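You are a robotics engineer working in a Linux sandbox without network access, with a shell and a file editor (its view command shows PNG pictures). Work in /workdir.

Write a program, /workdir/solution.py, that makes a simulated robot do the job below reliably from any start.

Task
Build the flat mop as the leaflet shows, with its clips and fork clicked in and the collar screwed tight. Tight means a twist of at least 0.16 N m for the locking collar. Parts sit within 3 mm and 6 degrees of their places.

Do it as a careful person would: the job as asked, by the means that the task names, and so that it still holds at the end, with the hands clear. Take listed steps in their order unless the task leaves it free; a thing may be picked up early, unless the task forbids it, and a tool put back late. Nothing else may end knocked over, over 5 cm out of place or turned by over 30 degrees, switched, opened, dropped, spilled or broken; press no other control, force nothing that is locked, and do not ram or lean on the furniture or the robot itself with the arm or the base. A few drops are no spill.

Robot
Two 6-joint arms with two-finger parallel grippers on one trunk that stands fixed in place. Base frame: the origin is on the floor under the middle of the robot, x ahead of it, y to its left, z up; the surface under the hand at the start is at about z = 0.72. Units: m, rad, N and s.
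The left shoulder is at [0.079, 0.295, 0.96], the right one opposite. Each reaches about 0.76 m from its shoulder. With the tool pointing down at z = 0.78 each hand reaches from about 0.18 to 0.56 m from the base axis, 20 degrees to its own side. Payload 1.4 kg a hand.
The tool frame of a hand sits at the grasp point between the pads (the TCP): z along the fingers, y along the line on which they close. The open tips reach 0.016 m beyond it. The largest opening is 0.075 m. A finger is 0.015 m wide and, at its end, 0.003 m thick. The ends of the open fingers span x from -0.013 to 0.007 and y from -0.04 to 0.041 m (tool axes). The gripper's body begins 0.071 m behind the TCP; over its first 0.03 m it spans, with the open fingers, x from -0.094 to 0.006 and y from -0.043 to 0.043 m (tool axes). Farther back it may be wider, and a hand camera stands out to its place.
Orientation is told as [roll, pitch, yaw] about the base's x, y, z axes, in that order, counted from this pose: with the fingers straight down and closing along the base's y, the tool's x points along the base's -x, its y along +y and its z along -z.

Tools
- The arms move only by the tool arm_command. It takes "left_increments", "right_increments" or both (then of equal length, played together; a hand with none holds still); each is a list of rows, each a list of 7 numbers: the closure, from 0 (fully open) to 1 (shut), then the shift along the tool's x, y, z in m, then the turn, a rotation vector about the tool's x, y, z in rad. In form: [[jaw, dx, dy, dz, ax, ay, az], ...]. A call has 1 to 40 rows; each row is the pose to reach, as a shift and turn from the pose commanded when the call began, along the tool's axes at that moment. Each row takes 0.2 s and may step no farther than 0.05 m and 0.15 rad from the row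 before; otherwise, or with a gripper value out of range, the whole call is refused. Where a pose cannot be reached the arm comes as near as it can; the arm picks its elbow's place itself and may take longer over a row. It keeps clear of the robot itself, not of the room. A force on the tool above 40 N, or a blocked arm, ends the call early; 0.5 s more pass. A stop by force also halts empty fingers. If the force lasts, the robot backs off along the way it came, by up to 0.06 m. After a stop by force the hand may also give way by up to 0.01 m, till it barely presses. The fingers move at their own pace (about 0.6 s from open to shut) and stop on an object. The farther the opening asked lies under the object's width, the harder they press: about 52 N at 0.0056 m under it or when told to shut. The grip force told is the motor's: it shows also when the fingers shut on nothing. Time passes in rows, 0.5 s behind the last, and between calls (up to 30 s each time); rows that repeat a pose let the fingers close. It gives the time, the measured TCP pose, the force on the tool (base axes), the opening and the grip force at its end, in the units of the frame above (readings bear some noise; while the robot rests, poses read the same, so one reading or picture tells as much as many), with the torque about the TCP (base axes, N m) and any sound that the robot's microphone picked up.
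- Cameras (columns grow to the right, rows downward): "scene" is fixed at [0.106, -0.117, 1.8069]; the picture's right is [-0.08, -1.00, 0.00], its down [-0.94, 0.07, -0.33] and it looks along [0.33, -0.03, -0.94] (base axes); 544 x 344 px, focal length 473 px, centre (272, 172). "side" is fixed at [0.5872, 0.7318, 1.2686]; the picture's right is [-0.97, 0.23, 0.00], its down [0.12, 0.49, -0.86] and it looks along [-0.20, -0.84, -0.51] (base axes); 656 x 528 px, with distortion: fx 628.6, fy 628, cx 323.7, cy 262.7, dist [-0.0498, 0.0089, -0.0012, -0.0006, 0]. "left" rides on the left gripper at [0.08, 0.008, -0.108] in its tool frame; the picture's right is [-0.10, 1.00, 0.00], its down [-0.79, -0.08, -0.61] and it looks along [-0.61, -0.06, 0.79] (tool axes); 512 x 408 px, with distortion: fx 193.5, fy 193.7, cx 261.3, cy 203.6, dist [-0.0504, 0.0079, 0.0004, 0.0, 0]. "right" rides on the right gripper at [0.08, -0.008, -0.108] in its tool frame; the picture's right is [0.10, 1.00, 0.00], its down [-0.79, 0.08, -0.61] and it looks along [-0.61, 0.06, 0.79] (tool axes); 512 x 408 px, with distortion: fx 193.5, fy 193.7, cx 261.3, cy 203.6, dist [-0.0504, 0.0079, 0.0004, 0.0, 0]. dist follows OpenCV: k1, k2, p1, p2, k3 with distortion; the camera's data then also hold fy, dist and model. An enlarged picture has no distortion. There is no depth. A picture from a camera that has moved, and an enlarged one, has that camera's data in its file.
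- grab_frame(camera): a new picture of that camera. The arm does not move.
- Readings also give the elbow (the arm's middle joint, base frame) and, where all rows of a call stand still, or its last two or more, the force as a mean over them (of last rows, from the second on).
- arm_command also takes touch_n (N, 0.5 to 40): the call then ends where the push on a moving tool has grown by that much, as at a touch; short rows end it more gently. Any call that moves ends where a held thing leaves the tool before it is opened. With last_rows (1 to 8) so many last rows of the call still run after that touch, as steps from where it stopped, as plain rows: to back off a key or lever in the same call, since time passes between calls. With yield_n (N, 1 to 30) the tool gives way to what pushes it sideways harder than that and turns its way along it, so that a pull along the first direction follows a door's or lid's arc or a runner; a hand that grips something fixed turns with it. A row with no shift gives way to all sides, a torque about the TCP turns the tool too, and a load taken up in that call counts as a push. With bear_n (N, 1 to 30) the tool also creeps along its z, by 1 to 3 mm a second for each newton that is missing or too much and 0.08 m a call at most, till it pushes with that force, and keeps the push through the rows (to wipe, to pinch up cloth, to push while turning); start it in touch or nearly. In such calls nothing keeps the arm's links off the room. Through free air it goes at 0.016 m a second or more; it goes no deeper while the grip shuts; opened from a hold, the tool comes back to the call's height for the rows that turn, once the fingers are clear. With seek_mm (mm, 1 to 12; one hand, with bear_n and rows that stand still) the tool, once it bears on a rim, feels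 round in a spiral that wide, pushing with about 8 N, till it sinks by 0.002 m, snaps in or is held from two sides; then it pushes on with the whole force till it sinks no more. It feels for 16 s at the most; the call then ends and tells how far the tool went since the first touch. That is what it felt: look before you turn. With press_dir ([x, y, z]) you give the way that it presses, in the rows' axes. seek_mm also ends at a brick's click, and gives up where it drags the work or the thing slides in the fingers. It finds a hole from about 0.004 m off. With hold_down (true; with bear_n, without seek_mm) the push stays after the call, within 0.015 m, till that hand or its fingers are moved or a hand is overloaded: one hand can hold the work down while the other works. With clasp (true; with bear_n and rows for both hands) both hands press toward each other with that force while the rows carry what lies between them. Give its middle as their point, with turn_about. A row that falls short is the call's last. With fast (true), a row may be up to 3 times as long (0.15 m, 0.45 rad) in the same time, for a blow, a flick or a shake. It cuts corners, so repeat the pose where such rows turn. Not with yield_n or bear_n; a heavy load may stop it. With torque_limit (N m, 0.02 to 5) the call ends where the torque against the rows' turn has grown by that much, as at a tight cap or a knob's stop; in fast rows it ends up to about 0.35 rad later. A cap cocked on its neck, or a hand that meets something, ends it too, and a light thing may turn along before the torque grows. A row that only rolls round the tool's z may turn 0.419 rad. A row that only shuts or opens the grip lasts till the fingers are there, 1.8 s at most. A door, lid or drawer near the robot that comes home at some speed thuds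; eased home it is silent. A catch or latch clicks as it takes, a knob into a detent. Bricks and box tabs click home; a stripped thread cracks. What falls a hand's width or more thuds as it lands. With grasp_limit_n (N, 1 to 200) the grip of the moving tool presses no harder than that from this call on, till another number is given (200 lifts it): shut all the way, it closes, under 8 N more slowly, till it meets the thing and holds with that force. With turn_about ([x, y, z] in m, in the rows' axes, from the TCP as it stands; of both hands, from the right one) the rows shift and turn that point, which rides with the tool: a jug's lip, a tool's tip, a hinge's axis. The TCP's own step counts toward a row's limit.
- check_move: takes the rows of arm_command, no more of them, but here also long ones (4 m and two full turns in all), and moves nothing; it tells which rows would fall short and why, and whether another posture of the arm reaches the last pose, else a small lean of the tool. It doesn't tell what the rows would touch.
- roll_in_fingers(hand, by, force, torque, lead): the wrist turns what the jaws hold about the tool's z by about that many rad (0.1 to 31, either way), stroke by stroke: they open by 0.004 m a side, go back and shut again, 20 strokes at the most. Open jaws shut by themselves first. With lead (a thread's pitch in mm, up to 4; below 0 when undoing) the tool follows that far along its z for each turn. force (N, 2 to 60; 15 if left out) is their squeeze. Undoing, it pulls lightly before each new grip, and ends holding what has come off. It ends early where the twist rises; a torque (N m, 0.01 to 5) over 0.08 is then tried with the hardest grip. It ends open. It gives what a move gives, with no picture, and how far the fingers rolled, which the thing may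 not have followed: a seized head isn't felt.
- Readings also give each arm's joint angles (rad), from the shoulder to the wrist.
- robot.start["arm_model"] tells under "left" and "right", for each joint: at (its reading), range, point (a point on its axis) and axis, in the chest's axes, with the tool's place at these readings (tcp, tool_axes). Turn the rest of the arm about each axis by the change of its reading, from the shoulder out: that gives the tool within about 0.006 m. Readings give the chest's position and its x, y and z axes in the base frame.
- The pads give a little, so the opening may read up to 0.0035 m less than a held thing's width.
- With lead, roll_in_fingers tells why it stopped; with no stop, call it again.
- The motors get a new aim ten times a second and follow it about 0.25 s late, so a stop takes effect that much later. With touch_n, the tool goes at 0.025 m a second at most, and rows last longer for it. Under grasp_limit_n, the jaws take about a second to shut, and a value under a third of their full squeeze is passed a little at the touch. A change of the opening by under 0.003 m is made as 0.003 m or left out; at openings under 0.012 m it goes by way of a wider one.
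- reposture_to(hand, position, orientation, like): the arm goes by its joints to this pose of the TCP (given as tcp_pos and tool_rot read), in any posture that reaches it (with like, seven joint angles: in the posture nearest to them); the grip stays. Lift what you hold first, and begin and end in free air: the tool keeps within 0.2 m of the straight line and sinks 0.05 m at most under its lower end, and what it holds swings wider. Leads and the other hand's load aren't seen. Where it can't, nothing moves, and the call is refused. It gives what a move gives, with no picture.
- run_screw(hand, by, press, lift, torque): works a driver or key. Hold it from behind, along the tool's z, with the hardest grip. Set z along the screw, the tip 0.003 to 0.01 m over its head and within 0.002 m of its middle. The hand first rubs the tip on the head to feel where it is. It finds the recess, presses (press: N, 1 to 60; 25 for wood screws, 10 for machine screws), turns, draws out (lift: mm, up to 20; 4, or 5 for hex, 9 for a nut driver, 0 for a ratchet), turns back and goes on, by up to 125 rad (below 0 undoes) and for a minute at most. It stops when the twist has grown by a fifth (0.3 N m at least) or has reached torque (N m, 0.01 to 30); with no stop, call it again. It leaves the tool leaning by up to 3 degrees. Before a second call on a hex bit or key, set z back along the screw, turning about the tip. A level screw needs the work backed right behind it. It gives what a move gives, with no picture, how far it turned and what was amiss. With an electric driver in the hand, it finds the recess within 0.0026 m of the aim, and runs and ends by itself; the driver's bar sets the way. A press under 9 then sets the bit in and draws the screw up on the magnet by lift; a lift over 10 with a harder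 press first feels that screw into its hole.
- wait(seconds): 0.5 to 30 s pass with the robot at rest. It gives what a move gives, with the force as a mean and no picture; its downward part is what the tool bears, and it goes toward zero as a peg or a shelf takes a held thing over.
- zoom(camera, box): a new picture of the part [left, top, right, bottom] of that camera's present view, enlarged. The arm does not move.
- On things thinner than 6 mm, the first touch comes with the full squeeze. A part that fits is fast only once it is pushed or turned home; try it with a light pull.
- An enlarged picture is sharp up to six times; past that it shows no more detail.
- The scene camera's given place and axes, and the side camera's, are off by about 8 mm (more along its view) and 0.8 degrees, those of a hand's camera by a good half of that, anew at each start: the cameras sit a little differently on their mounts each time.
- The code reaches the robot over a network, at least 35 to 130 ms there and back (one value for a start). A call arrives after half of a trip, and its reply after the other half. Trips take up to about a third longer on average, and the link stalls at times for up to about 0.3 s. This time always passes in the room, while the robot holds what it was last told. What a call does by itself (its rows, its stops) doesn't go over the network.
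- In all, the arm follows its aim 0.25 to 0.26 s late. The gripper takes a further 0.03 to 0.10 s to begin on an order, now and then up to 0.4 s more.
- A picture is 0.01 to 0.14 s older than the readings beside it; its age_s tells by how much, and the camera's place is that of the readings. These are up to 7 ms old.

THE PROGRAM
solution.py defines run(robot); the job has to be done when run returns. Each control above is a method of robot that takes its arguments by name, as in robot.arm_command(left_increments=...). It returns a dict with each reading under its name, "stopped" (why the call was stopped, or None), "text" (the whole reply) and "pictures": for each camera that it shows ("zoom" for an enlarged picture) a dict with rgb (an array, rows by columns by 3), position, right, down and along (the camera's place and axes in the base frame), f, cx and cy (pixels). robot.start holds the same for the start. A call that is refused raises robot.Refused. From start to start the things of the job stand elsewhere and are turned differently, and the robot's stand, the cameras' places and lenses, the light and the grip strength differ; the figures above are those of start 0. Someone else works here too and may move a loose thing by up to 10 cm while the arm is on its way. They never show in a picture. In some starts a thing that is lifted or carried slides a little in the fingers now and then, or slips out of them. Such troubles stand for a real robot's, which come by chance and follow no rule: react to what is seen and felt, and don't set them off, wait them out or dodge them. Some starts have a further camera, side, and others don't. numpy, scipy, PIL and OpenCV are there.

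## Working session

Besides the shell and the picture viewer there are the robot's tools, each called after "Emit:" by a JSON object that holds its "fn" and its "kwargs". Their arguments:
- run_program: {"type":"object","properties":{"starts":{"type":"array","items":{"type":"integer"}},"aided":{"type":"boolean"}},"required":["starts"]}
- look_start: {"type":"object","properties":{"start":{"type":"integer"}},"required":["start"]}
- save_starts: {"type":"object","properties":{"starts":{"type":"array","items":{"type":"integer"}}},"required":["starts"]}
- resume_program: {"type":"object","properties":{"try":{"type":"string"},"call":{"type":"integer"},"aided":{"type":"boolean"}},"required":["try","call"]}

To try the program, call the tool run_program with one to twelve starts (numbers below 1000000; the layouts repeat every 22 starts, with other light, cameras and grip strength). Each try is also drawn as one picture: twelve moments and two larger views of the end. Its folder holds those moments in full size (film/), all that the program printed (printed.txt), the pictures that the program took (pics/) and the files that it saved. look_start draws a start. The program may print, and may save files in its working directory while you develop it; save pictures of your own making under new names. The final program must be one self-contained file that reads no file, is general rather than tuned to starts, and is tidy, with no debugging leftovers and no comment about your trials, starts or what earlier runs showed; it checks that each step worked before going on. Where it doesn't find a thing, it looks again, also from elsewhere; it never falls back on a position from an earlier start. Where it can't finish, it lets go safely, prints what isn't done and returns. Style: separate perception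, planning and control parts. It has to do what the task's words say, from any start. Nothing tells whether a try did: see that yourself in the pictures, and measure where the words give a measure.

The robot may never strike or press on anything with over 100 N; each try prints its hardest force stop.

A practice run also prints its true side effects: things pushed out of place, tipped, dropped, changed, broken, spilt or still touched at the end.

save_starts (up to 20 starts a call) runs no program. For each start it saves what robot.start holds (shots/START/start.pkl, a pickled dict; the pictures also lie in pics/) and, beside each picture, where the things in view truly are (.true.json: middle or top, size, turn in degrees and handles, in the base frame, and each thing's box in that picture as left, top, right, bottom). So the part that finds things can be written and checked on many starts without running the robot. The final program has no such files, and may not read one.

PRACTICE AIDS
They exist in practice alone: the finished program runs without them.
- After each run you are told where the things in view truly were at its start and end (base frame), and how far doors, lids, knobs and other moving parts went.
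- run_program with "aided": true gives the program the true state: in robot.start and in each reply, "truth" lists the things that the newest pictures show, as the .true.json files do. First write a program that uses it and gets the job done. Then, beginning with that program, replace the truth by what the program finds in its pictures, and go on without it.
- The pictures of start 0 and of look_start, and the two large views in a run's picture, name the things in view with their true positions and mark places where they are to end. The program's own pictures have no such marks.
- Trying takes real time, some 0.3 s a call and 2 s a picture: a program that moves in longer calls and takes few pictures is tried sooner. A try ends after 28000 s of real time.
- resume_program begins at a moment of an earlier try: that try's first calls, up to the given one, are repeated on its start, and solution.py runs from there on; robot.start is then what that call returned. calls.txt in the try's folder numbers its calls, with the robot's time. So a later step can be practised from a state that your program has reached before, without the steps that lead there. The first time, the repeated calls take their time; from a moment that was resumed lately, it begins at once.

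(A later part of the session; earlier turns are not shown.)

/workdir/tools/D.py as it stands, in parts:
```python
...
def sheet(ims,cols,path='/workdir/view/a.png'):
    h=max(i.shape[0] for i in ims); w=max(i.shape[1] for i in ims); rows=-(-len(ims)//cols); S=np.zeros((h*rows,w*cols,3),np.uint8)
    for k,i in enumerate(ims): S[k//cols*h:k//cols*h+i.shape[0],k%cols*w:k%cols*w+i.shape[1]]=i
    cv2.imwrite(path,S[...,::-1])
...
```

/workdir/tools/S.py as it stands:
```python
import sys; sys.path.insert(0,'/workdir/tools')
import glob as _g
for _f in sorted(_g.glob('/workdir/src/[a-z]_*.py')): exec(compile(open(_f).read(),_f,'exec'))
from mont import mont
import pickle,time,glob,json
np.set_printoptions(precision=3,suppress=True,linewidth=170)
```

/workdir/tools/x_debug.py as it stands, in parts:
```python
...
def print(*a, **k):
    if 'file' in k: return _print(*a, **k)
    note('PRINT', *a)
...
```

```bash
cd /workdir && cat src/c_models.py src/h_control.py
```

```text
# =============================================================================
# Models of the parts and the hands
# =============================================================================

COLOURS = TEAL, YELLOW, RED, DARK, GREY, WOOD, METAL, CLOTH = range(8)
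ALONG_X, QUARTER_TURN = rot(Y * np.pi / 2), turn(Z * np.pi / 2)


@dataclass
class Shape:
    """What a camera can see of a rigid thing: convex solids with their colours, their edges and their skin.

    An edge sample has the columns: point, tangent, the normals of its two faces, rounding, colour.
    A skin sample has: point, normal, colour.
    """
    solids: list
    colours: list
    edges: np.ndarray
    skin: np.ndarray

    def moved(self, T):
        edges, skin = self.edges.copy(), self.skin.copy()
        for samples, vectors in ((edges, 4), (skin, 2)):
            for k in range(vectors):
                samples[:, 3 * k:3 * k + 3] = samples[:, 3 * k:3 * k + 3] @ T[:3, :3].T
            samples[:, :3] += T[:3, 3]
        return Shape([solid.moved(T) for solid in self.solids], self.colours, edges, skin)

    def __add__(self, other):
        return Shape(self.solids + other.solids, self.colours + other.colours,
                     np.vstack([self.edges, other.edges]), np.vstack([self.skin, other.skin]))

    def faceless(self, margin=0.0):
        return Shape([solid.grown(margin) for solid in self.solids], self.colours, self.edges[:0], self.skin[:0])

    @property
    def corners(self):
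        return np.vstack([solid.corners for solid in self.solids])


def sample_lines(a, b, spacing):
    """Points along the lines from a to b, and the line that each one belongs to."""
    counts = np.maximum(1, np.round(np.linalg.norm(b - a, axis=1) / spacing)).astype(int)
    line = np.repeat(np.arange(len(a)), counts)
    share = np.concatenate([(np.arange(n) + 0.5) / n for n in counts])
    return a[line] + (b - a)[line] * share[:, None], line


def body(colour, solids, rounding=0.8 * MM, spacing=2.5 * MM):
    edges, skin = [], []
    for solid in solids:
        a, b, left, right = solid.edges()
        points, line = sample_lines(a, b, spacing)
        left, right = left[line], right[line]
        core = points - rounding * (left + right) / (1 + np.maximum((left * right).sum(1, keepdims=True), 0))
        edges.append(np.c_[core, unit(b - a)[line], left, right, np.tile([rounding, colour], (len(line), 1))])
        points, normals = solid.skin(1.6 * spacing)
        skin.append(np.c_[points, normals, np.full(len(points), colour)])
    return Shape(list(solids), [colour] * len(solids), np.vstack(edges), np.vstack(skin))


def rim(colour, outline, frame, spacing=2.5 * MM):
    """The edge of an opening in the face whose normal is the frame's z."""
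    following = np.roll(outline, -1, axis=0)
    points, line = sample_lines(outline, following, spacing)
    edges = np.c_[points, unit(following - outline)[line], np.tile([*Z, *Z, 0, colour], (len(line), 1))]
    return Shape([], [], edges, np.zeros((0, 7))).moved(frame)


def mm(*values):
    return np.array(values, float) * MM


def mm_box(x, y, z):
    return box(*mm(x, y, z).T)


def mm_drum(*profile, frame=np.eye(4), count=32):
    return drum(mm(*profile), frame, count)


def cross_hole(colour, radius, x, z):
    """The mouth of a hole along x, in the face that looks away from the middle."""
    return rim(colour, ring(radius * MM, 0, 16), pose(rot(Y * np.sign(x) * np.pi / 2), mm(x, 0, z)))


PLATE_TOP = 18 * MM
CLIP_HOLES = mm((95, 23, 0), (95, -23, 0), (-95, 23, 0), (-95, -23, 0))
CLIP_STEM = 9 * MM
RECESS_DEPTH, FORK_BASE, FORK_HALF, FORK_HEIGHT, HINGE_HEIGHT = mm(9, 14.3, 21.5, 43.8, 32.8)
SOCKET_HEIGHT, SOCKET_BORE, SOCKET_THREAD, SOCKET_HOLE = mm(78, 40, 17.5, 18.5)
PIN_LENGTH, TUBE_LENGTH, COLLAR_HEIGHT, STAND_HEIGHT, STAND_FLOOR = mm(46, 212, 27, 50, 8)
COLLAR_GRIP, COLLAR_LIP, COLLAR_WIDTH = mm(11, 21, 39)


def plate_shape():
    corners = [ring(12.2 * MM, 0) + mm(*at) for at in itertools.product((-117.5, 117.5), (-35.2, 35.2), (0, -11.5))]
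    shape = body(TEAL, [Solid(np.vstack(corners))], 0.3 * MM, 4 * MM)
    for hole in CLIP_HOLES:
        shape += rim(TEAL, ring(7.9 * MM, 0, 16), shift(hole))
    recess = mm((22.5, 17.5, 0), (-22.5, 17.5, 0), (-22.5, -17.5, 0), (22.5, -17.5, 0))
    shape += rim(TEAL, recess, np.eye(4), 4 * MM)
    cloth = mm_box((-135, 135), (-52.5, 52.5), (-18, -12.5))
    return shape + Shape([cloth], [CLOTH], shape.edges[:0], shape.skin[:0])


def clip_shape():
    return body(YELLOW, [mm_drum((5.7, 0), (7.1, 1.4), (7.1, 9)), mm_drum((14, 9), (14, 16.8), (12, 19))], 0.2 * MM)


def fork_shape():
    solids = [mm_box((-21.5, 21.5), (-16.4, 16.4), (0, 14.3))]
    holes = []
    for side in (-1, 1):
        top = [(10.9 * np.cos(a), 32.9 + 10.9 * np.sin(a)) for a in np.linspace(0, np.pi, 11)]
        profile = top + [(-10.9, 14.3), (10.9, 14.3)]
        solids.append(Solid(mm(*[(side * x, y, z) for x in (12.5, 21.6) for y, z in profile])))
        solids.append(mm_box((-12.6, 12.6), (side * 13.8, side * 16.6), (14.3, 19.5)))
        hole, facing = cross_hole(DARK, 3.7, 21.6, 32.8), turn(Z * np.pi * (side < 0))
        holes += [hole.moved(facing), hole.moved(facing @ shift(mm(-34.1, 0, 0)))]
    return sum(holes, body(DARK, solids))


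def socket_shape():
    shape = body(GREY, [mm_box((-11.8, 11.8), (-11, 11), (0, 33.4)), mm_drum((16, 33.4), (16, 60.3)),
                        mm_drum((14.15, 60.3), (14.15, 78))], 0.5 * MM)
    shape += rim(GREY, ring(11.5 * MM, 0), shift(Z * SOCKET_HEIGHT))
    return shape + cross_hole(GREY, 3.2, 11.8, 18.2) + cross_hole(GREY, 3.2, -11.8, 18.2)


def pin_shape():
    shaft = mm_drum((2.45, 0), (2.45, 43.6), (0.8, 46), frame=pose(ALONG_X), count=16)
    return body(RED, [mm_box((-23.8, 0), (-7.9, 7.9), (-7.9, 7.9))], 1.5 * MM, 2 * MM) + body(RED, [shaft], 0, 2 * MM)


def tube_shape():
    return (body(METAL, [mm_drum((11, 0), (11, 190))], 0.3 * MM, 4 * MM)
            + body(DARK, [mm_drum((8, 190), (8, 210), (6.2, 212))], 0.3 * MM))


def knob_shape():
    """The end of the knob on the tube, which is all that shows of it through the collar."""
    shape = body(DARK, [mm_drum((8, -22), (8, -2), (6.2, 0))], 0.1 * MM, 1.5 * MM)
    return replace(shape, edges=shape.edges[shape.edges[:, 2] > -3 * MM], skin=shape.skin[shape.skin[:, 2] > -3 * MM])


def collar_shape():
    shape = body(RED, [mm_drum((19.6, 0), (19.6, 20.4)), mm_drum((18.1, 20.4), (18.1, 27))], 1 * MM)
    return (shape + rim(RED, ring(12.3 * MM, 0), shift(Z * COLLAR_HEIGHT))
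            + rim(RED, ring(14.7 * MM, 0), turn(X * np.pi)))


def stand_shape():
    return body(WOOD, [mm_box((-35, 35), (-35, 35), (0, 50))], 0.3 * MM, 4 * MM)


def leaflet_shape():
    """The leaning sheet with its large picture of the plate, which lies over the origin."""
    def sheet(colour, sides, ends, lift):
        return body(colour, [Solid(mm(*[(0.516 * s - 24 - lift + d, y, 0.855 * s) for s in ends for y in sides
                                        for d in (0, 0.5)]))], 0, 8 * MM)

    prop = Solid(mm(*[(x, y, z) for x, z in ((-23, 0), (137, 265), (170, 0)) for y in (-108, 312)]))
    paper, picture = sheet(CLOTH, (-108, 312), (0, 310), 0), sheet(TEAL, (-86, 86), (14, 80), 1)
    return picture + Shape([prop], [CLOTH], paper.edges, paper.skin[::12])


FINGER_TIP = mm((5.8, 16, 2.8), (-5.3, 16, 1.7), (-21.5, -3, 3.8), (5.7, -3, 6.3))
FINGER_MIDDLE = mm((5.7, -3, 6.3), (-21.5, -3, 3.8), (-43, -30, 15), (6, -30, 17))
FINGER_ROOT = mm((6, -30, 17), (-43, -30, 15), (-94, -55, 22), (-94, -66, 22), (7, -66, 22), (7, -55, 22))
FINGERS = [[Solid([(x, side * y, z) for x, z, thickness in profile for y in (0, thickness)])
            for profile in (FINGER_TIP, FINGER_MIDDLE, FINGER_ROOT)] for side in (-1, 1)]
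FINGER_REACH, WIDEST, FINGER_GAP = mm(16, 75, 20)
PADS, CAMERA = mm((0, 0, 11), (80, 0, -108))
HAND_BODY = [mm_box((-94, 6), (-43, 43), (-87, -58)), mm_box((-94, -70), (-20, 20), (-110, -87)),
             mm_drum((30, -190), (30, -87), frame=shift(mm(-44, 0, 0)), count=12),
             mm_box((-14, 78), (-12, 12), (-130, -114)),
             mm_box((-16, 16), (-23, 23), (-14, 14)).moved(pose(rot(-Y * 37 * DEG), mm(91, 0, -121)))]
FINGER_CLOUDS = [np.vstack([solid.cloud(9 * MM) for solid in finger]) for finger in FINGERS]
BODY_CLOUD = np.vstack([solid.cloud(14 * MM) for solid in HAND_BODY])


def finger_solids(width):
    return [solid.moved(shift(Y * side * width / 2)) for side, finger in zip((-1, 1), FINGERS) for solid in finger]


def hand_cloud(width):
    return np.vstack([BODY_CLOUD, FINGER_CLOUDS[0] - Y * width / 2, FINGER_CLOUDS[1] + Y * width / 2])


def fingertips_shape(width):
    shape = body(DARK, finger_solids(width)[::3], 0, 1.2 * MM)
    shape.edges = shape.edges[shape.edges[:, 2] > FINGER_TIP[:, 1].min() + 0.5 * MM]
    return shape


def resting(shape, R):
    """The pose in which the shape, turned by R, lies on the table over the origin."""
    corners = shape.corners @ R.T
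    middle = (corners.min(axis=0) + corners.max(axis=0)) / 2
    return pose(R, (-middle[0], -middle[1], TABLE_Z - corners[:, 2].min()))


@dataclass
class Grasp:
    """The tool's pose in a part's frame, the part's width between the pads, and how much less it is liked."""
    tool: np.ndarray
    width: float
    cost: float = 0.0


def pinches(point, axis, width, cost=0.0, short=0.0):
    """Grasps of a point of a part along a closing axis, from every side; the pads may stop short of it (all in mm)."""
    R = align(Y, axis) @ spins(Y, np.arange(0, 360, 3.75) * DEG)
    return [Grasp(T, width * MM, cost) for T in transforms(R, mm(*point) - R @ (PADS + short * MM * Z))]


@dataclass(eq=False)
class Kind:
    """A kind of part: its shape, how it can lie on the table and how it can be held.

    Its first rest is the usual one. It looks the same after a turn by the period about its z (0: any turn).
    """
    name: str
    shape: Shape
    colour: int
    period: float
    rests: list
    grasps: list = field(default_factory=list)
    centred: bool = True

    def __post_init__(self):
        self.rests = [resting(self.shape, rot(vector)) if self.centred else shift(TABLE_Z * Z) for vector in self.rests]
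        corners = self.shape.corners
        self.middle = (corners.min(axis=0) + corners.max(axis=0)) / 2
        self.radius = np.linalg.norm(corners - self.middle, axis=1).max()
        self.hull = Solid(corners)
        self.cloud = np.vstack([solid.cloud(10 * MM) for solid in self.shape.solids])
        self.twins = transforms(spins(Z, np.arange(0, 6.28, self.period or 15 * DEG)), 0 * Z)
        self.grasps = [grasp for grasp in self.grasps if min(
            solid.distance(apply(grasp.tool, BODY_CLOUD)).min() for solid in self.shape.solids) > 8 * MM]

    def twin_near(self, T, other):
        """The pose that looks like T and is turned least from the other."""
        R = T[:3, :3].T @ other[:3, :3]
        spin = np.arctan2(R[1, 0] - R[0, 1], R[0, 0] + R[1, 1])
        return T @ turn(Z * (spin - wrap(spin, self.period) if self.period else spin))


UPRIGHT, ON_SIDE, ON_END, UPSIDE_DOWN = 0 * X, X * np.pi / 2, Y * np.pi / 2, X * np.pi
PLATE = Kind("plate", plate_shape(), TEAL, np.pi, [UPRIGHT])
LEAFLET = Kind("leaflet", leaflet_shape(), TEAL, 2 * np.pi, [UPRIGHT], centred=False)
STAND = Kind("stand", stand_shape(), WOOD, np.pi / 2, [UPRIGHT])
CLIP = Kind("clip", clip_shape(), YELLOW, 0, [UPRIGHT, UPSIDE_DOWN, ON_SIDE, X * 52.7 * DEG],
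            pinches((0, 0, 17.5), Y, 28) + pinches((0, 0, 19), Y, 28, 0.3) + pinches((0, 0, 10.5), Y, 28, 1.5))
FORK = Kind("fork", fork_shape(), DARK, np.pi, [ON_SIDE, UPRIGHT, ON_END],
            pinches((0, 0, 27), X, 43) + pinches((17, 0, 22), Z, 44, 2) + pinches((17, 0, 22), -Z, 44, 2))
SOCKET = Kind("socket", socket_shape(), GREY, np.pi, [UPRIGHT, UPSIDE_DOWN, ON_SIDE, ON_END],
              [grasp for a in range(0, 180, 30) for grasp in pinches((0, 0, 47), rot(Z * a * DEG) @ X, 32)])
PIN = Kind("pin", pin_shape(), RED, 2 * np.pi, [UPRIGHT],
           [grasp for sign in (1, -1)
            for grasp in pinches((-14, 0, 2), sign * Y, 16) + pinches((-12, 0, 0), sign * X, 24, 4, 9)])
TUBE = Kind("tube", tube_shape(), DARK, 0, [ON_SIDE],
            pinches((0, 0, 100), Y, 22) + pinches((0, 0, 135), Y, 22, 0.3) + pinches((0, 0, 170), Y, 22, 0.6))
COLLAR = Kind("collar", collar_shape(), RED, 0, [UPRIGHT, UPSIDE_DOWN, ON_SIDE], pinches((0, 0, 11), Y, 39))


def thumbs(point, way, yaws, width=0, hinge=Y):
    """Poses of the tool whose fingertips, that far apart, push a point of a part along a way (mm and degrees).

    The tool tilts about one of its axes, which stays level.
    """
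    tilts = spins(hinge, np.arange(-50, 51, 5) * DEG)
    R = (spins(Z, np.array(yaws) * DEG)[:, None] @ TOOL_DOWN @ tilts).reshape(-1, 3, 3)
    tips = mm(*itertools.product((-5.5, 5.5), (-3, 3), (0,)), *itertools.product((-12, 5.5), (-4, 4), (-8,)))
    places = mm(*point) - np.outer((way @ R @ tips.T).max(axis=1), way) - R @ (FINGER_REACH * Z)
    return [Grasp(T, width * MM) for T in transforms(R, places)]


@dataclass
class Step:
    """A step of the leaflet: the part's seats in the plate's frame, the way in (in its own axes) and how deep.

    The part counts as in if it is seen no more than the slack short of its seat. One that may need a last push
    also has the ways to give it one.
    """
    kind: Kind
    seats: list
    way: np.ndarray
    depth: float
    slack: float
    presses: list = ()


FORK_SEAT = shift(-RECESS_DEPTH * Z)
SOCKET_SEAT = FORK_SEAT @ shift(FORK_BASE * Z)
TUBE_SEAT = SOCKET_SEAT @ shift((SOCKET_HEIGHT - SOCKET_BORE) * Z)
COLLAR_SEAT = SOCKET_SEAT @ shift((SOCKET_HEIGHT - SOCKET_THREAD) * Z)
DROOP = shift(-1.2 * MM * Z) @ turn(-11 * DEG * Y)
PIN_SEATS = [turn(Z * a) @ FORK_SEAT @ shift((-FORK_HALF, 0, HINGE_HEIGHT)) for a in (0, np.pi)]
CLIP_SEATS = [shift(hole - CLIP_STEM * Z) for hole in CLIP_HOLES]
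STEPS = [*[Step(CLIP, CLIP_SEATS, -Z, CLIP_STEM, 2 * MM, thumbs((0, 0, 19), -Z, [0]))] * 4,
         Step(FORK, [FORK_SEAT], -Z, RECESS_DEPTH, 1.5 * MM, thumbs((0, 0, 43.8), -Z, [90], 31)),
         Step(SOCKET, [SOCKET_SEAT], -Z, FORK_HEIGHT - FORK_BASE, 3.3 * MM,
              [Grasp(grasp.tool, grasp.width + FINGER_GAP) for grasp in SOCKET.grasps]),
         Step(PIN, PIN_SEATS, X, PIN_LENGTH, 2.8 * MM, thumbs((-23.8, 0, -3), X, range(0, 360, 15))),
         Step(TUBE, [TUBE_SEAT], -Z, SOCKET_BORE, 8 * MM),
         Step(COLLAR, [COLLAR_SEAT], -Z, TUBE_SEAT[2, 3] + TUBE_LENGTH - COLLAR_SEAT[2, 3], 25 * MM)]
STEP_OF = {step.kind: step for step in STEPS}
LEVELLING = Step(PIN, PIN_SEATS, -Z, 0, 0, thumbs((-17, 0, 7.9), -Z, np.r_[45:136:9, 225:316:9], 0, X))
# =============================================================================
# Control: the arms
# =============================================================================

ROW_SHIFT, ROW_TURN, MOST_ROWS, MOST_CALLS = 0.04, 0.11, 40, 20


def eased(count):
    """Shares of a way for that many rows, the first and last ones shorter."""
    steps = np.minimum(np.minimum(np.arange(count), np.arange(count)[::-1]) + 1.0, 2)
    return np.cumsum(steps) / steps.sum()


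def joint_rows(hand, start, goal, pace=1.0):
    shares = np.linspace(0, 1, 41)
    T = forward(hand, start + np.outer(shares, goal - start))
    turns = Rotation.from_matrix(T[1:, :3, :3] @ T[:-1, :3, :3].transpose(0, 2, 1)).magnitude()
    effort = np.maximum(np.linalg.norm(np.diff(T[:, :3, 3], axis=0), axis=1) / ROW_SHIFT, turns / ROW_TURN) / pace
    effort = np.r_[0, np.cumsum(effort + 1e-9)]
    shares = np.interp(eased(int(effort[-1]) + 2) * effort[-1], effort, shares)
    return list(forward(hand, start + np.outer(shares, goal - start)))


class Arm:
    """One soft arm. It is told true poses, which its calibration turns into those of its readings.

    Its aim is the pose last commanded, which is only guessed after a call that has stopped or fallen short. Its
    lead is how far the joints' aims had to be ahead of them, against weight and friction, at the last stop in free air.
    """

    def __init__(self, link, hand, calibration):
        self.link, self.hand, self.calibration = link, hand, calibration
        self.closure, self.lead = 1 - self.width / WIDEST, np.zeros(6)
        self.aim, self.guessed = self.reading, False

    def read(self, name):
        return np.array(self.link.readings[f"{self.hand}_{name}"], float)

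    @property
    def reading(self):
        return pose(Rotation.from_euler("xyz", self.read("tool_rot")).as_matrix() @ TOOL_DOWN, self.read("tcp_pos"))

    @property
    def tool(self):
        return self.calibration.tool(self.hand, self.reading)

    @property
    def joints(self):
        return inverse(self.hand, self.tool)[0]

    @property
    def width(self):
        return float(self.read("gripper_width"))

    def posture(self, tool=None):
        """The joint readings, now or when the tool has this pose."""
        return (inverse(self.hand, self.reading) if tool is None else self.calibration.posture(self.hand, tool))[0]

    def play(self, aims, leaning=False):
        """Runs through the aims in as many calls as they need; tells if it got through, as a leaning arm need not."""
        for _ in range(MOST_CALLS):
            steps = inv(self.aim) @ np.array(aims[:MOST_ROWS])
            turns = Rotation.from_matrix(steps[:, :3, :3]).as_rotvec()
            count = np.argmax(np.r_[np.linalg.norm(turns, axis=1), np.inf] > 2)
            rows = np.c_[np.full(len(steps), np.clip(self.closure, 0, 1)), steps[:, :3, 3], turns][:count]
            reply = self.link.call("arm_command", **{f"{self.hand}_increments": rows.tolist()})
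            stopped, short = reply["stopped"], re.search(r"out of reach.*?row (\d+)", reply["text"])
            played, aims = aims[:count], aims[count:]
            self.aim = played[-1]
            if stopped or short:
                self.aim, self.guessed = played[int(short[1]) - 1] if leaning and not stopped else self.reading, True
                if leaning:
                    return False
                if stopped:
                    raise Trouble(f"the {self.hand} arm {stopped}")
                aims = aims and joint_rows(self.hand, self.posture(), inverse(self.hand, aims[0])[0]) + aims[1:]
            if not aims:
                return True
        raise Trouble(f"the {self.hand} arm does not get there")

    def follow(self, postures, pace=1.0, leaning=False):
        postures = [inverse(self.hand, self.aim)[0], *postures]
        aims = [T for a, b in zip(postures, postures[1:]) for T in joint_rows(self.hand, a, b, pace)]
        return self.play(aims + aims[-1:] * 2, leaning)

    def travel(self, route):
        """Follows a route through free air, where the aim is known to lie by the reading."""
        if self.guessed:
            self.aim, self.guessed = self.reading, False
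        postures = [self.posture(T) for T in forward(self.hand, route[1:])]
        self.follow(np.clip(postures, JOINT_LOW + 0.02, JOINT_HIGH - 0.02))

    def slide(self, tool, step=0.012):
        """Goes straight to a pose, keeping the lead that the joints' aims have now."""
        start, q = self.tool, self.posture()
        lead, way = inverse(self.hand, self.aim)[0] - q, gap(start, tool)
        count = int(max(np.linalg.norm(way[:3]) / step, np.linalg.norm(way[3:]) / (0.6 * ROW_TURN),
                        np.abs(self.posture(tool) - q).max() / (8 * step))) + 1
        aims = [forward(self.hand, self.posture(nudge(start, way * (k + 1) / count)) + lead) for k in range(count)]
        self.play(aims + aims[-1:] * 2)

    def exert(self, force, point, tool=None):
        """Leans on what the hand touches, here or at a pose, with about this force at a point; tells if it could."""
        q = self.posture(tool)
        return self.follow([q + self.lead + give(self.hand, q, point, force)], 0.3, leaning=True)

    def relax(self):
        self.follow([self.posture() + self.lead], 0.4)

    def open_to(self, width):
        self.closure = 1 - min(width, WIDEST) / WIDEST
        self.play([self.aim])

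    @contextmanager
    def way_back(self, width=None):
        """If the work within fails, the hand opens to the width, if one is given, and goes back to where it is now."""
        start = self.tool
        try:
            yield
        except Trouble:
            self.relax()
            if width:
                self.open_to(width)
            self.slide(start, 0.006)
            raise


class Approach:
    """Stops of an arm near one pose, each with a run-up in which every joint moves as it will along the way.

    So play and friction act alike at each stop, and what the aim must lead by is learnt from the earlier ones.
    """

    def __init__(self, arm, tool, way):
        back = arm.posture(shift(-0.012 * unit(way)) @ tool) - arm.posture(tool)
        self.arm, self.way, self.leads = arm, unit(way), []
        self.run_up = np.where(back < -0.002, -1, 1) * np.clip(np.abs(back), 0.018, 0.07)

    def settle(self, tool, tolerance=np.inf, point=PADS):
        """Comes to the pose, again and again till a point of the tool is that near its line."""
        arm, goal, misses = self.arm, self.arm.posture(tool), []
        for attempt in range(6):
            aim = goal + (np.mean(self.leads[-4:], axis=0) if self.leads else 0)
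            arm.follow([aim + self.run_up, aim + self.run_up, aim], 0.5)
            self.leads.append(aim - arm.posture())
            miss = apply(arm.tool, point) - apply(tool, point)
            note("   settle", miss * 1000)
            if np.hypot(np.linalg.norm(np.cross(miss, self.way)), miss @ self.way / 4) < tolerance * (1 + attempt / 4):
                break
            misses.append(np.linalg.norm(miss))
            if attempt > 1 and min(misses[-2:]) > 6 * MM:
                raise Trouble(f"something holds up the {arm.hand} hand")
        arm.lead = np.mean(self.leads[-2:], axis=0)
        note("   lead", arm.lead * 1000, "run", np.sign(self.run_up), "q", goal, (arm.aim - arm.reading)[:3, 3] * 1000)


class Link:
    """The connection to the robot, with its newest readings and whether the last catch heard took or gave way."""

    def __init__(self, robot):
        self.robot, self.readings, self.latched = robot, robot.start, False

    def call(self, name, **arguments):
        try:
            reply = getattr(self.robot, name)(**arguments)
        except self.robot.Refused as refusal:
            raise Trouble(f"{name} was refused: {refusal}") from refusal
        for sound in re.findall("snap|click|pop", " ".join(re.findall("heard: (.*)", reply["text"]))):
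            self.latched = sound != "pop"
        if "left_tcp_pos" in reply:
            self.readings = reply
        return reply
```

```bash
cd /workdir && cat > /tmp/t5.py <<'EOF'
from D import *
ims=[]
for n in (444,467,473,507,581,673):
    f=f'/workdir/runs/067_start21/pics/{n}_zoom'; rgb=cv2.imread(f+'.png')[...,::-1].copy()
    print(n,rgb.shape)
    cv2.putText(rgb,str(n),(10,25),0,0.8,(255,0,0),2)
    ims.append(rgb)
sheet(ims,3)
EOF
tools/py /tmp/t5.py; cat tools/D.py | head -80; sed -n 1,200p runs/067_start21/printed.txt
```

```text
444 (410, 512, 3)
467 (410, 512, 3)
473 (410, 512, 3)
507 (410, 512, 3)
581 (410, 512, 3)
673 (410, 512, 3)
from S import *
import os
def load(run): return pickle.load(open(run+'/log.pkl','rb'))
RUNS=sorted(glob.glob('/workdir/runs/009_*')+glob.glob('/workdir/runs/010_*'))
G=lambda a,g=0.65:((np.asarray(a)/255.)**g*255).astype(np.uint8)
KN={'mop plate':PLATE,'cloth clip':CLIP,'swivel fork':FORK,'handle socket':SOCKET,'pivot pin':PIN,'handle tube':TUBE,'locking collar':COLLAR,'handle stand':STAND}
BY={k.name:k for k in KN.values()}
def campose(c): return pose(Rotation.from_matrix(np.c_[c['right'],c['down'],c['along']]).as_matrix(),c['position'])
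def tpose(t):
    k=KN[t['name']]; R=rot(Z*t['yaw']*DEG)@(rot(X*np.pi/2) if t['tilt']>45 else np.eye(3)); return pose(R,t['centre']-R@k.middle)
def things(log): return [(KN[t['name']],tpose(t)) for l in log if l['tag']=='things' for t in l['things'] if t['name'] in KN]
def tchroma(log,cam):
    c=[l for l in log if l['tag']=='wide' and l['cam']==cam][0]['pic']; v=View(c['rgb'],campose(c),c['f'],(c['cx']-.5,c['cy']-.5),(0,0))
    uv=v.project(disc(0.2,0.01)+[0.45,-0.1,0.72]); uv=uv[v.shows(uv)]; a,b=chroma(sample(v.image,uv)); return np.median(a),np.median(b)
def mkview(log,l,cam=None):
    c=l['pic']; h=l['cam']; bl=[s.moved(l['read'][h]) for s in finger_solids(l['width'][h])] if h in HANDS else []
    v=View(c['rgb'],campose(c),c['f'],(c['cx']-.5,c['cy']-.5),tchroma(log,h),bl); v.rgb=c['rgb']
    if cam is not None:
        D=cam@inv(v.camera); v.camera=cam; v.blockers=[s.moved(D) for s in v.blockers]
    return v
def overlay(v,shape,T,txt='',blockers=(),im=None,g=0.65):
    im=G(np.clip(v.image,0,255),g).copy() if im is None else im; e=visible_edges(shape,T,v,blockers)
    for p,w in zip(e.uv,e.weight): cv2.circle(im,(int(round(p[0])),int(round(p[1]))),1,(0,255,0) if w==1 else (255,0,255),-1)
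    cv2.putText(im,txt,(4,24),0,0.8,(255,255,0),2); return im
def calibrated(r,log):
    pl=pickle.load(open('/tmp/plates.pkl','rb')); c=Calibration(); P=[T for k,T in things(log) if k is PLATE][0]; c.state[-3:]=P[0,3],P[1,3],heading(P[:3,0]); c.spread[-3:,-3:]=np.diag([4e-4,4e-4,.006])**2
    for i,l in enumerate(log):
        if l['tag']=='plate':
            h=l['cam']; rd=l['read'][h]; c.update(h,rd,Fit(c.tool(h,rd)@inv(rd)@pl[r,i][0],pl[r,i][1],1,1,99))
    return c
def calview(log,l,c):
    h=l['cam']; return mkview(log,l,c.tool(h,l['read'][h])@inv(l['read'][h])@campose(l['pic'])) if h in HANDS else mkview(log,l)
def _rich(x):
    if isinstance(x,dict) and '_view' in x:
        rgb=cv2.imdecode(x['_view'],1); v=View(rgb,x['camera'],x['f'],x['centre'],x['chroma'],_rich(x['blockers'])); v.rgb=rgb; return v
    if isinstance(x,dict) and '_solid' in x: return Solid(x['_solid'].astype(float),x['planes'].astype(float))
    if isinstance(x,list): return [_rich(y) for y in x]
    return x
class Rec:
    def __init__(s,f):
        s.__dict__.update({k:_rich(v) for k,v in pickle.load(open(f,'rb')).items()}); s.file=f
        if isinstance(getattr(s,'kind',0),str): s.kind=BY[s.kind]
def recs(pat,kind=None):
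    out=[]
    for f in sorted(glob.glob('/workdir/runs/'+pat)):
        if kind is None or pickle.load(open(f,'rb')).get('kind')==kind: out.append(Rec(f))
    return out
def big(v,shape,T,scale=2,g=0.55,txt=''):
    im=cv2.resize(G(v.rgb,g),None,fx=scale,fy=scale,interpolation=cv2.INTER_CUBIC); e=visible_edges(shape,T,v)
    for p,w in zip((e.uv+.5)*scale-.5,e.weight): cv2.circle(im,(int(round(p[0])),int(round(p[1]))),1,(0,255,0) if w==1 else (0,0,255),-1)
    uv=v.project(apply(T,shape.corners))*scale; lo=np.maximum(uv.min(0)-25,0).astype(int); hi=(uv.max(0)+25).astype(int)
    im=im[lo[1]:hi[1],lo[0]:hi[0]].copy(); cv2.putText(im,txt,(4,18),0,0.55,(255,255,0),2); return im
def sheet(ims,cols,path='/workdir/view/a.png'):
    h=max(i.shape[0] for i in ims); w=max(i.shape[1] for i in ims); rows=-(-len(ims)//cols); S=np.zeros((h*rows,w*cols,3),np.uint8)
    for k,i in enumerate(ims): S[k//cols*h:k//cols*h+i.shape[0],k%cols*w:k%cols*w+i.shape[1]]=i
    cv2.imwrite(path,S[...,::-1])
_KINDS=[PLATE,LEAFLET,STAND,CLIP,FORK,SOCKET,PIN,TUBE,COLLAR]
def ckworld(path):
    import gzip; d=pickle.load(gzip.open('/workdir/runs/'+path)); c=Calibration(); w=World(c); c.state,c.spread=d['state'],d['spread']
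    th=lambda t:t and Thing(_KINDS[t[0]],t[1],t[2]); seats=[s for st in STEPS for s in st.seats]
    w.built=[(_KINDS[k],seats[i]) for k,i in d['built']]; w.loose=[th(t) for t in d['loose']]; w.stand,w.leaflet,w.bare,w.wall=th(d['stand']),th(d['leaflet']),d['bare'],d['wall']
    w.d=d; w.load=d['load'] and Load(d['load'][0],_KINDS[d['load'][1]],d['load'][2],*([np.eye(4)]*(len(d['load'])==5)),*d['load'][3:]); return w
_IDX={}
def nextview(r,k=1):
    """the k-th zoom after a record's view, from the same place"""
    run=os.path.dirname(os.path.dirname(r.file))
    if run not in _IDX: _IDX[run]=[(f,json.load(open(f))) for f in sorted(glob.glob(run+'/pics/*_zoom.json'),key=lambda f:int(os.path.basename(f).split('_')[0]))]
    L=_IDX[run]; v=r.view
    for i,(f,j) in enumerate(L):
        if abs(j['f']-v.f)<0.2 and abs(j['cx']-.5-v.centre[0])<0.2 and abs(j['cy']-.5-v.centre[1])<0.2 and np.array_equal(cv2.imread(f[:-4]+'png')[...,::-1],v.rgb):
            f,j=L[i+k]; rgb=cv2.imread(f[:-4]+'png')[...,::-1].copy(); w=View(rgb,v.camera,j['f'],(j['cx']-.5,j['cy']-.5),v.table_chroma,v.blockers); w.rgb=rgb; return w
The clip has clicked in.
The clip has clicked in.
The clip has clicked in.
The clip has clicked in.
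The fork has clicked in.
The socket is on.
The pin is on.
Trouble: something holds up the right hand.
Trouble: something holds up the right hand.
Trouble: something holds up the right hand.
Trouble: something holds up the right hand.
Trouble: something holds up the right hand.
Trouble: something holds up the right hand.
Trouble: the tube is not in its seat.
Trouble: the tube is not where it was.
The tube is on.
The collar is on.
The collar has taken a twist of 0.23 N m.
Done.
```

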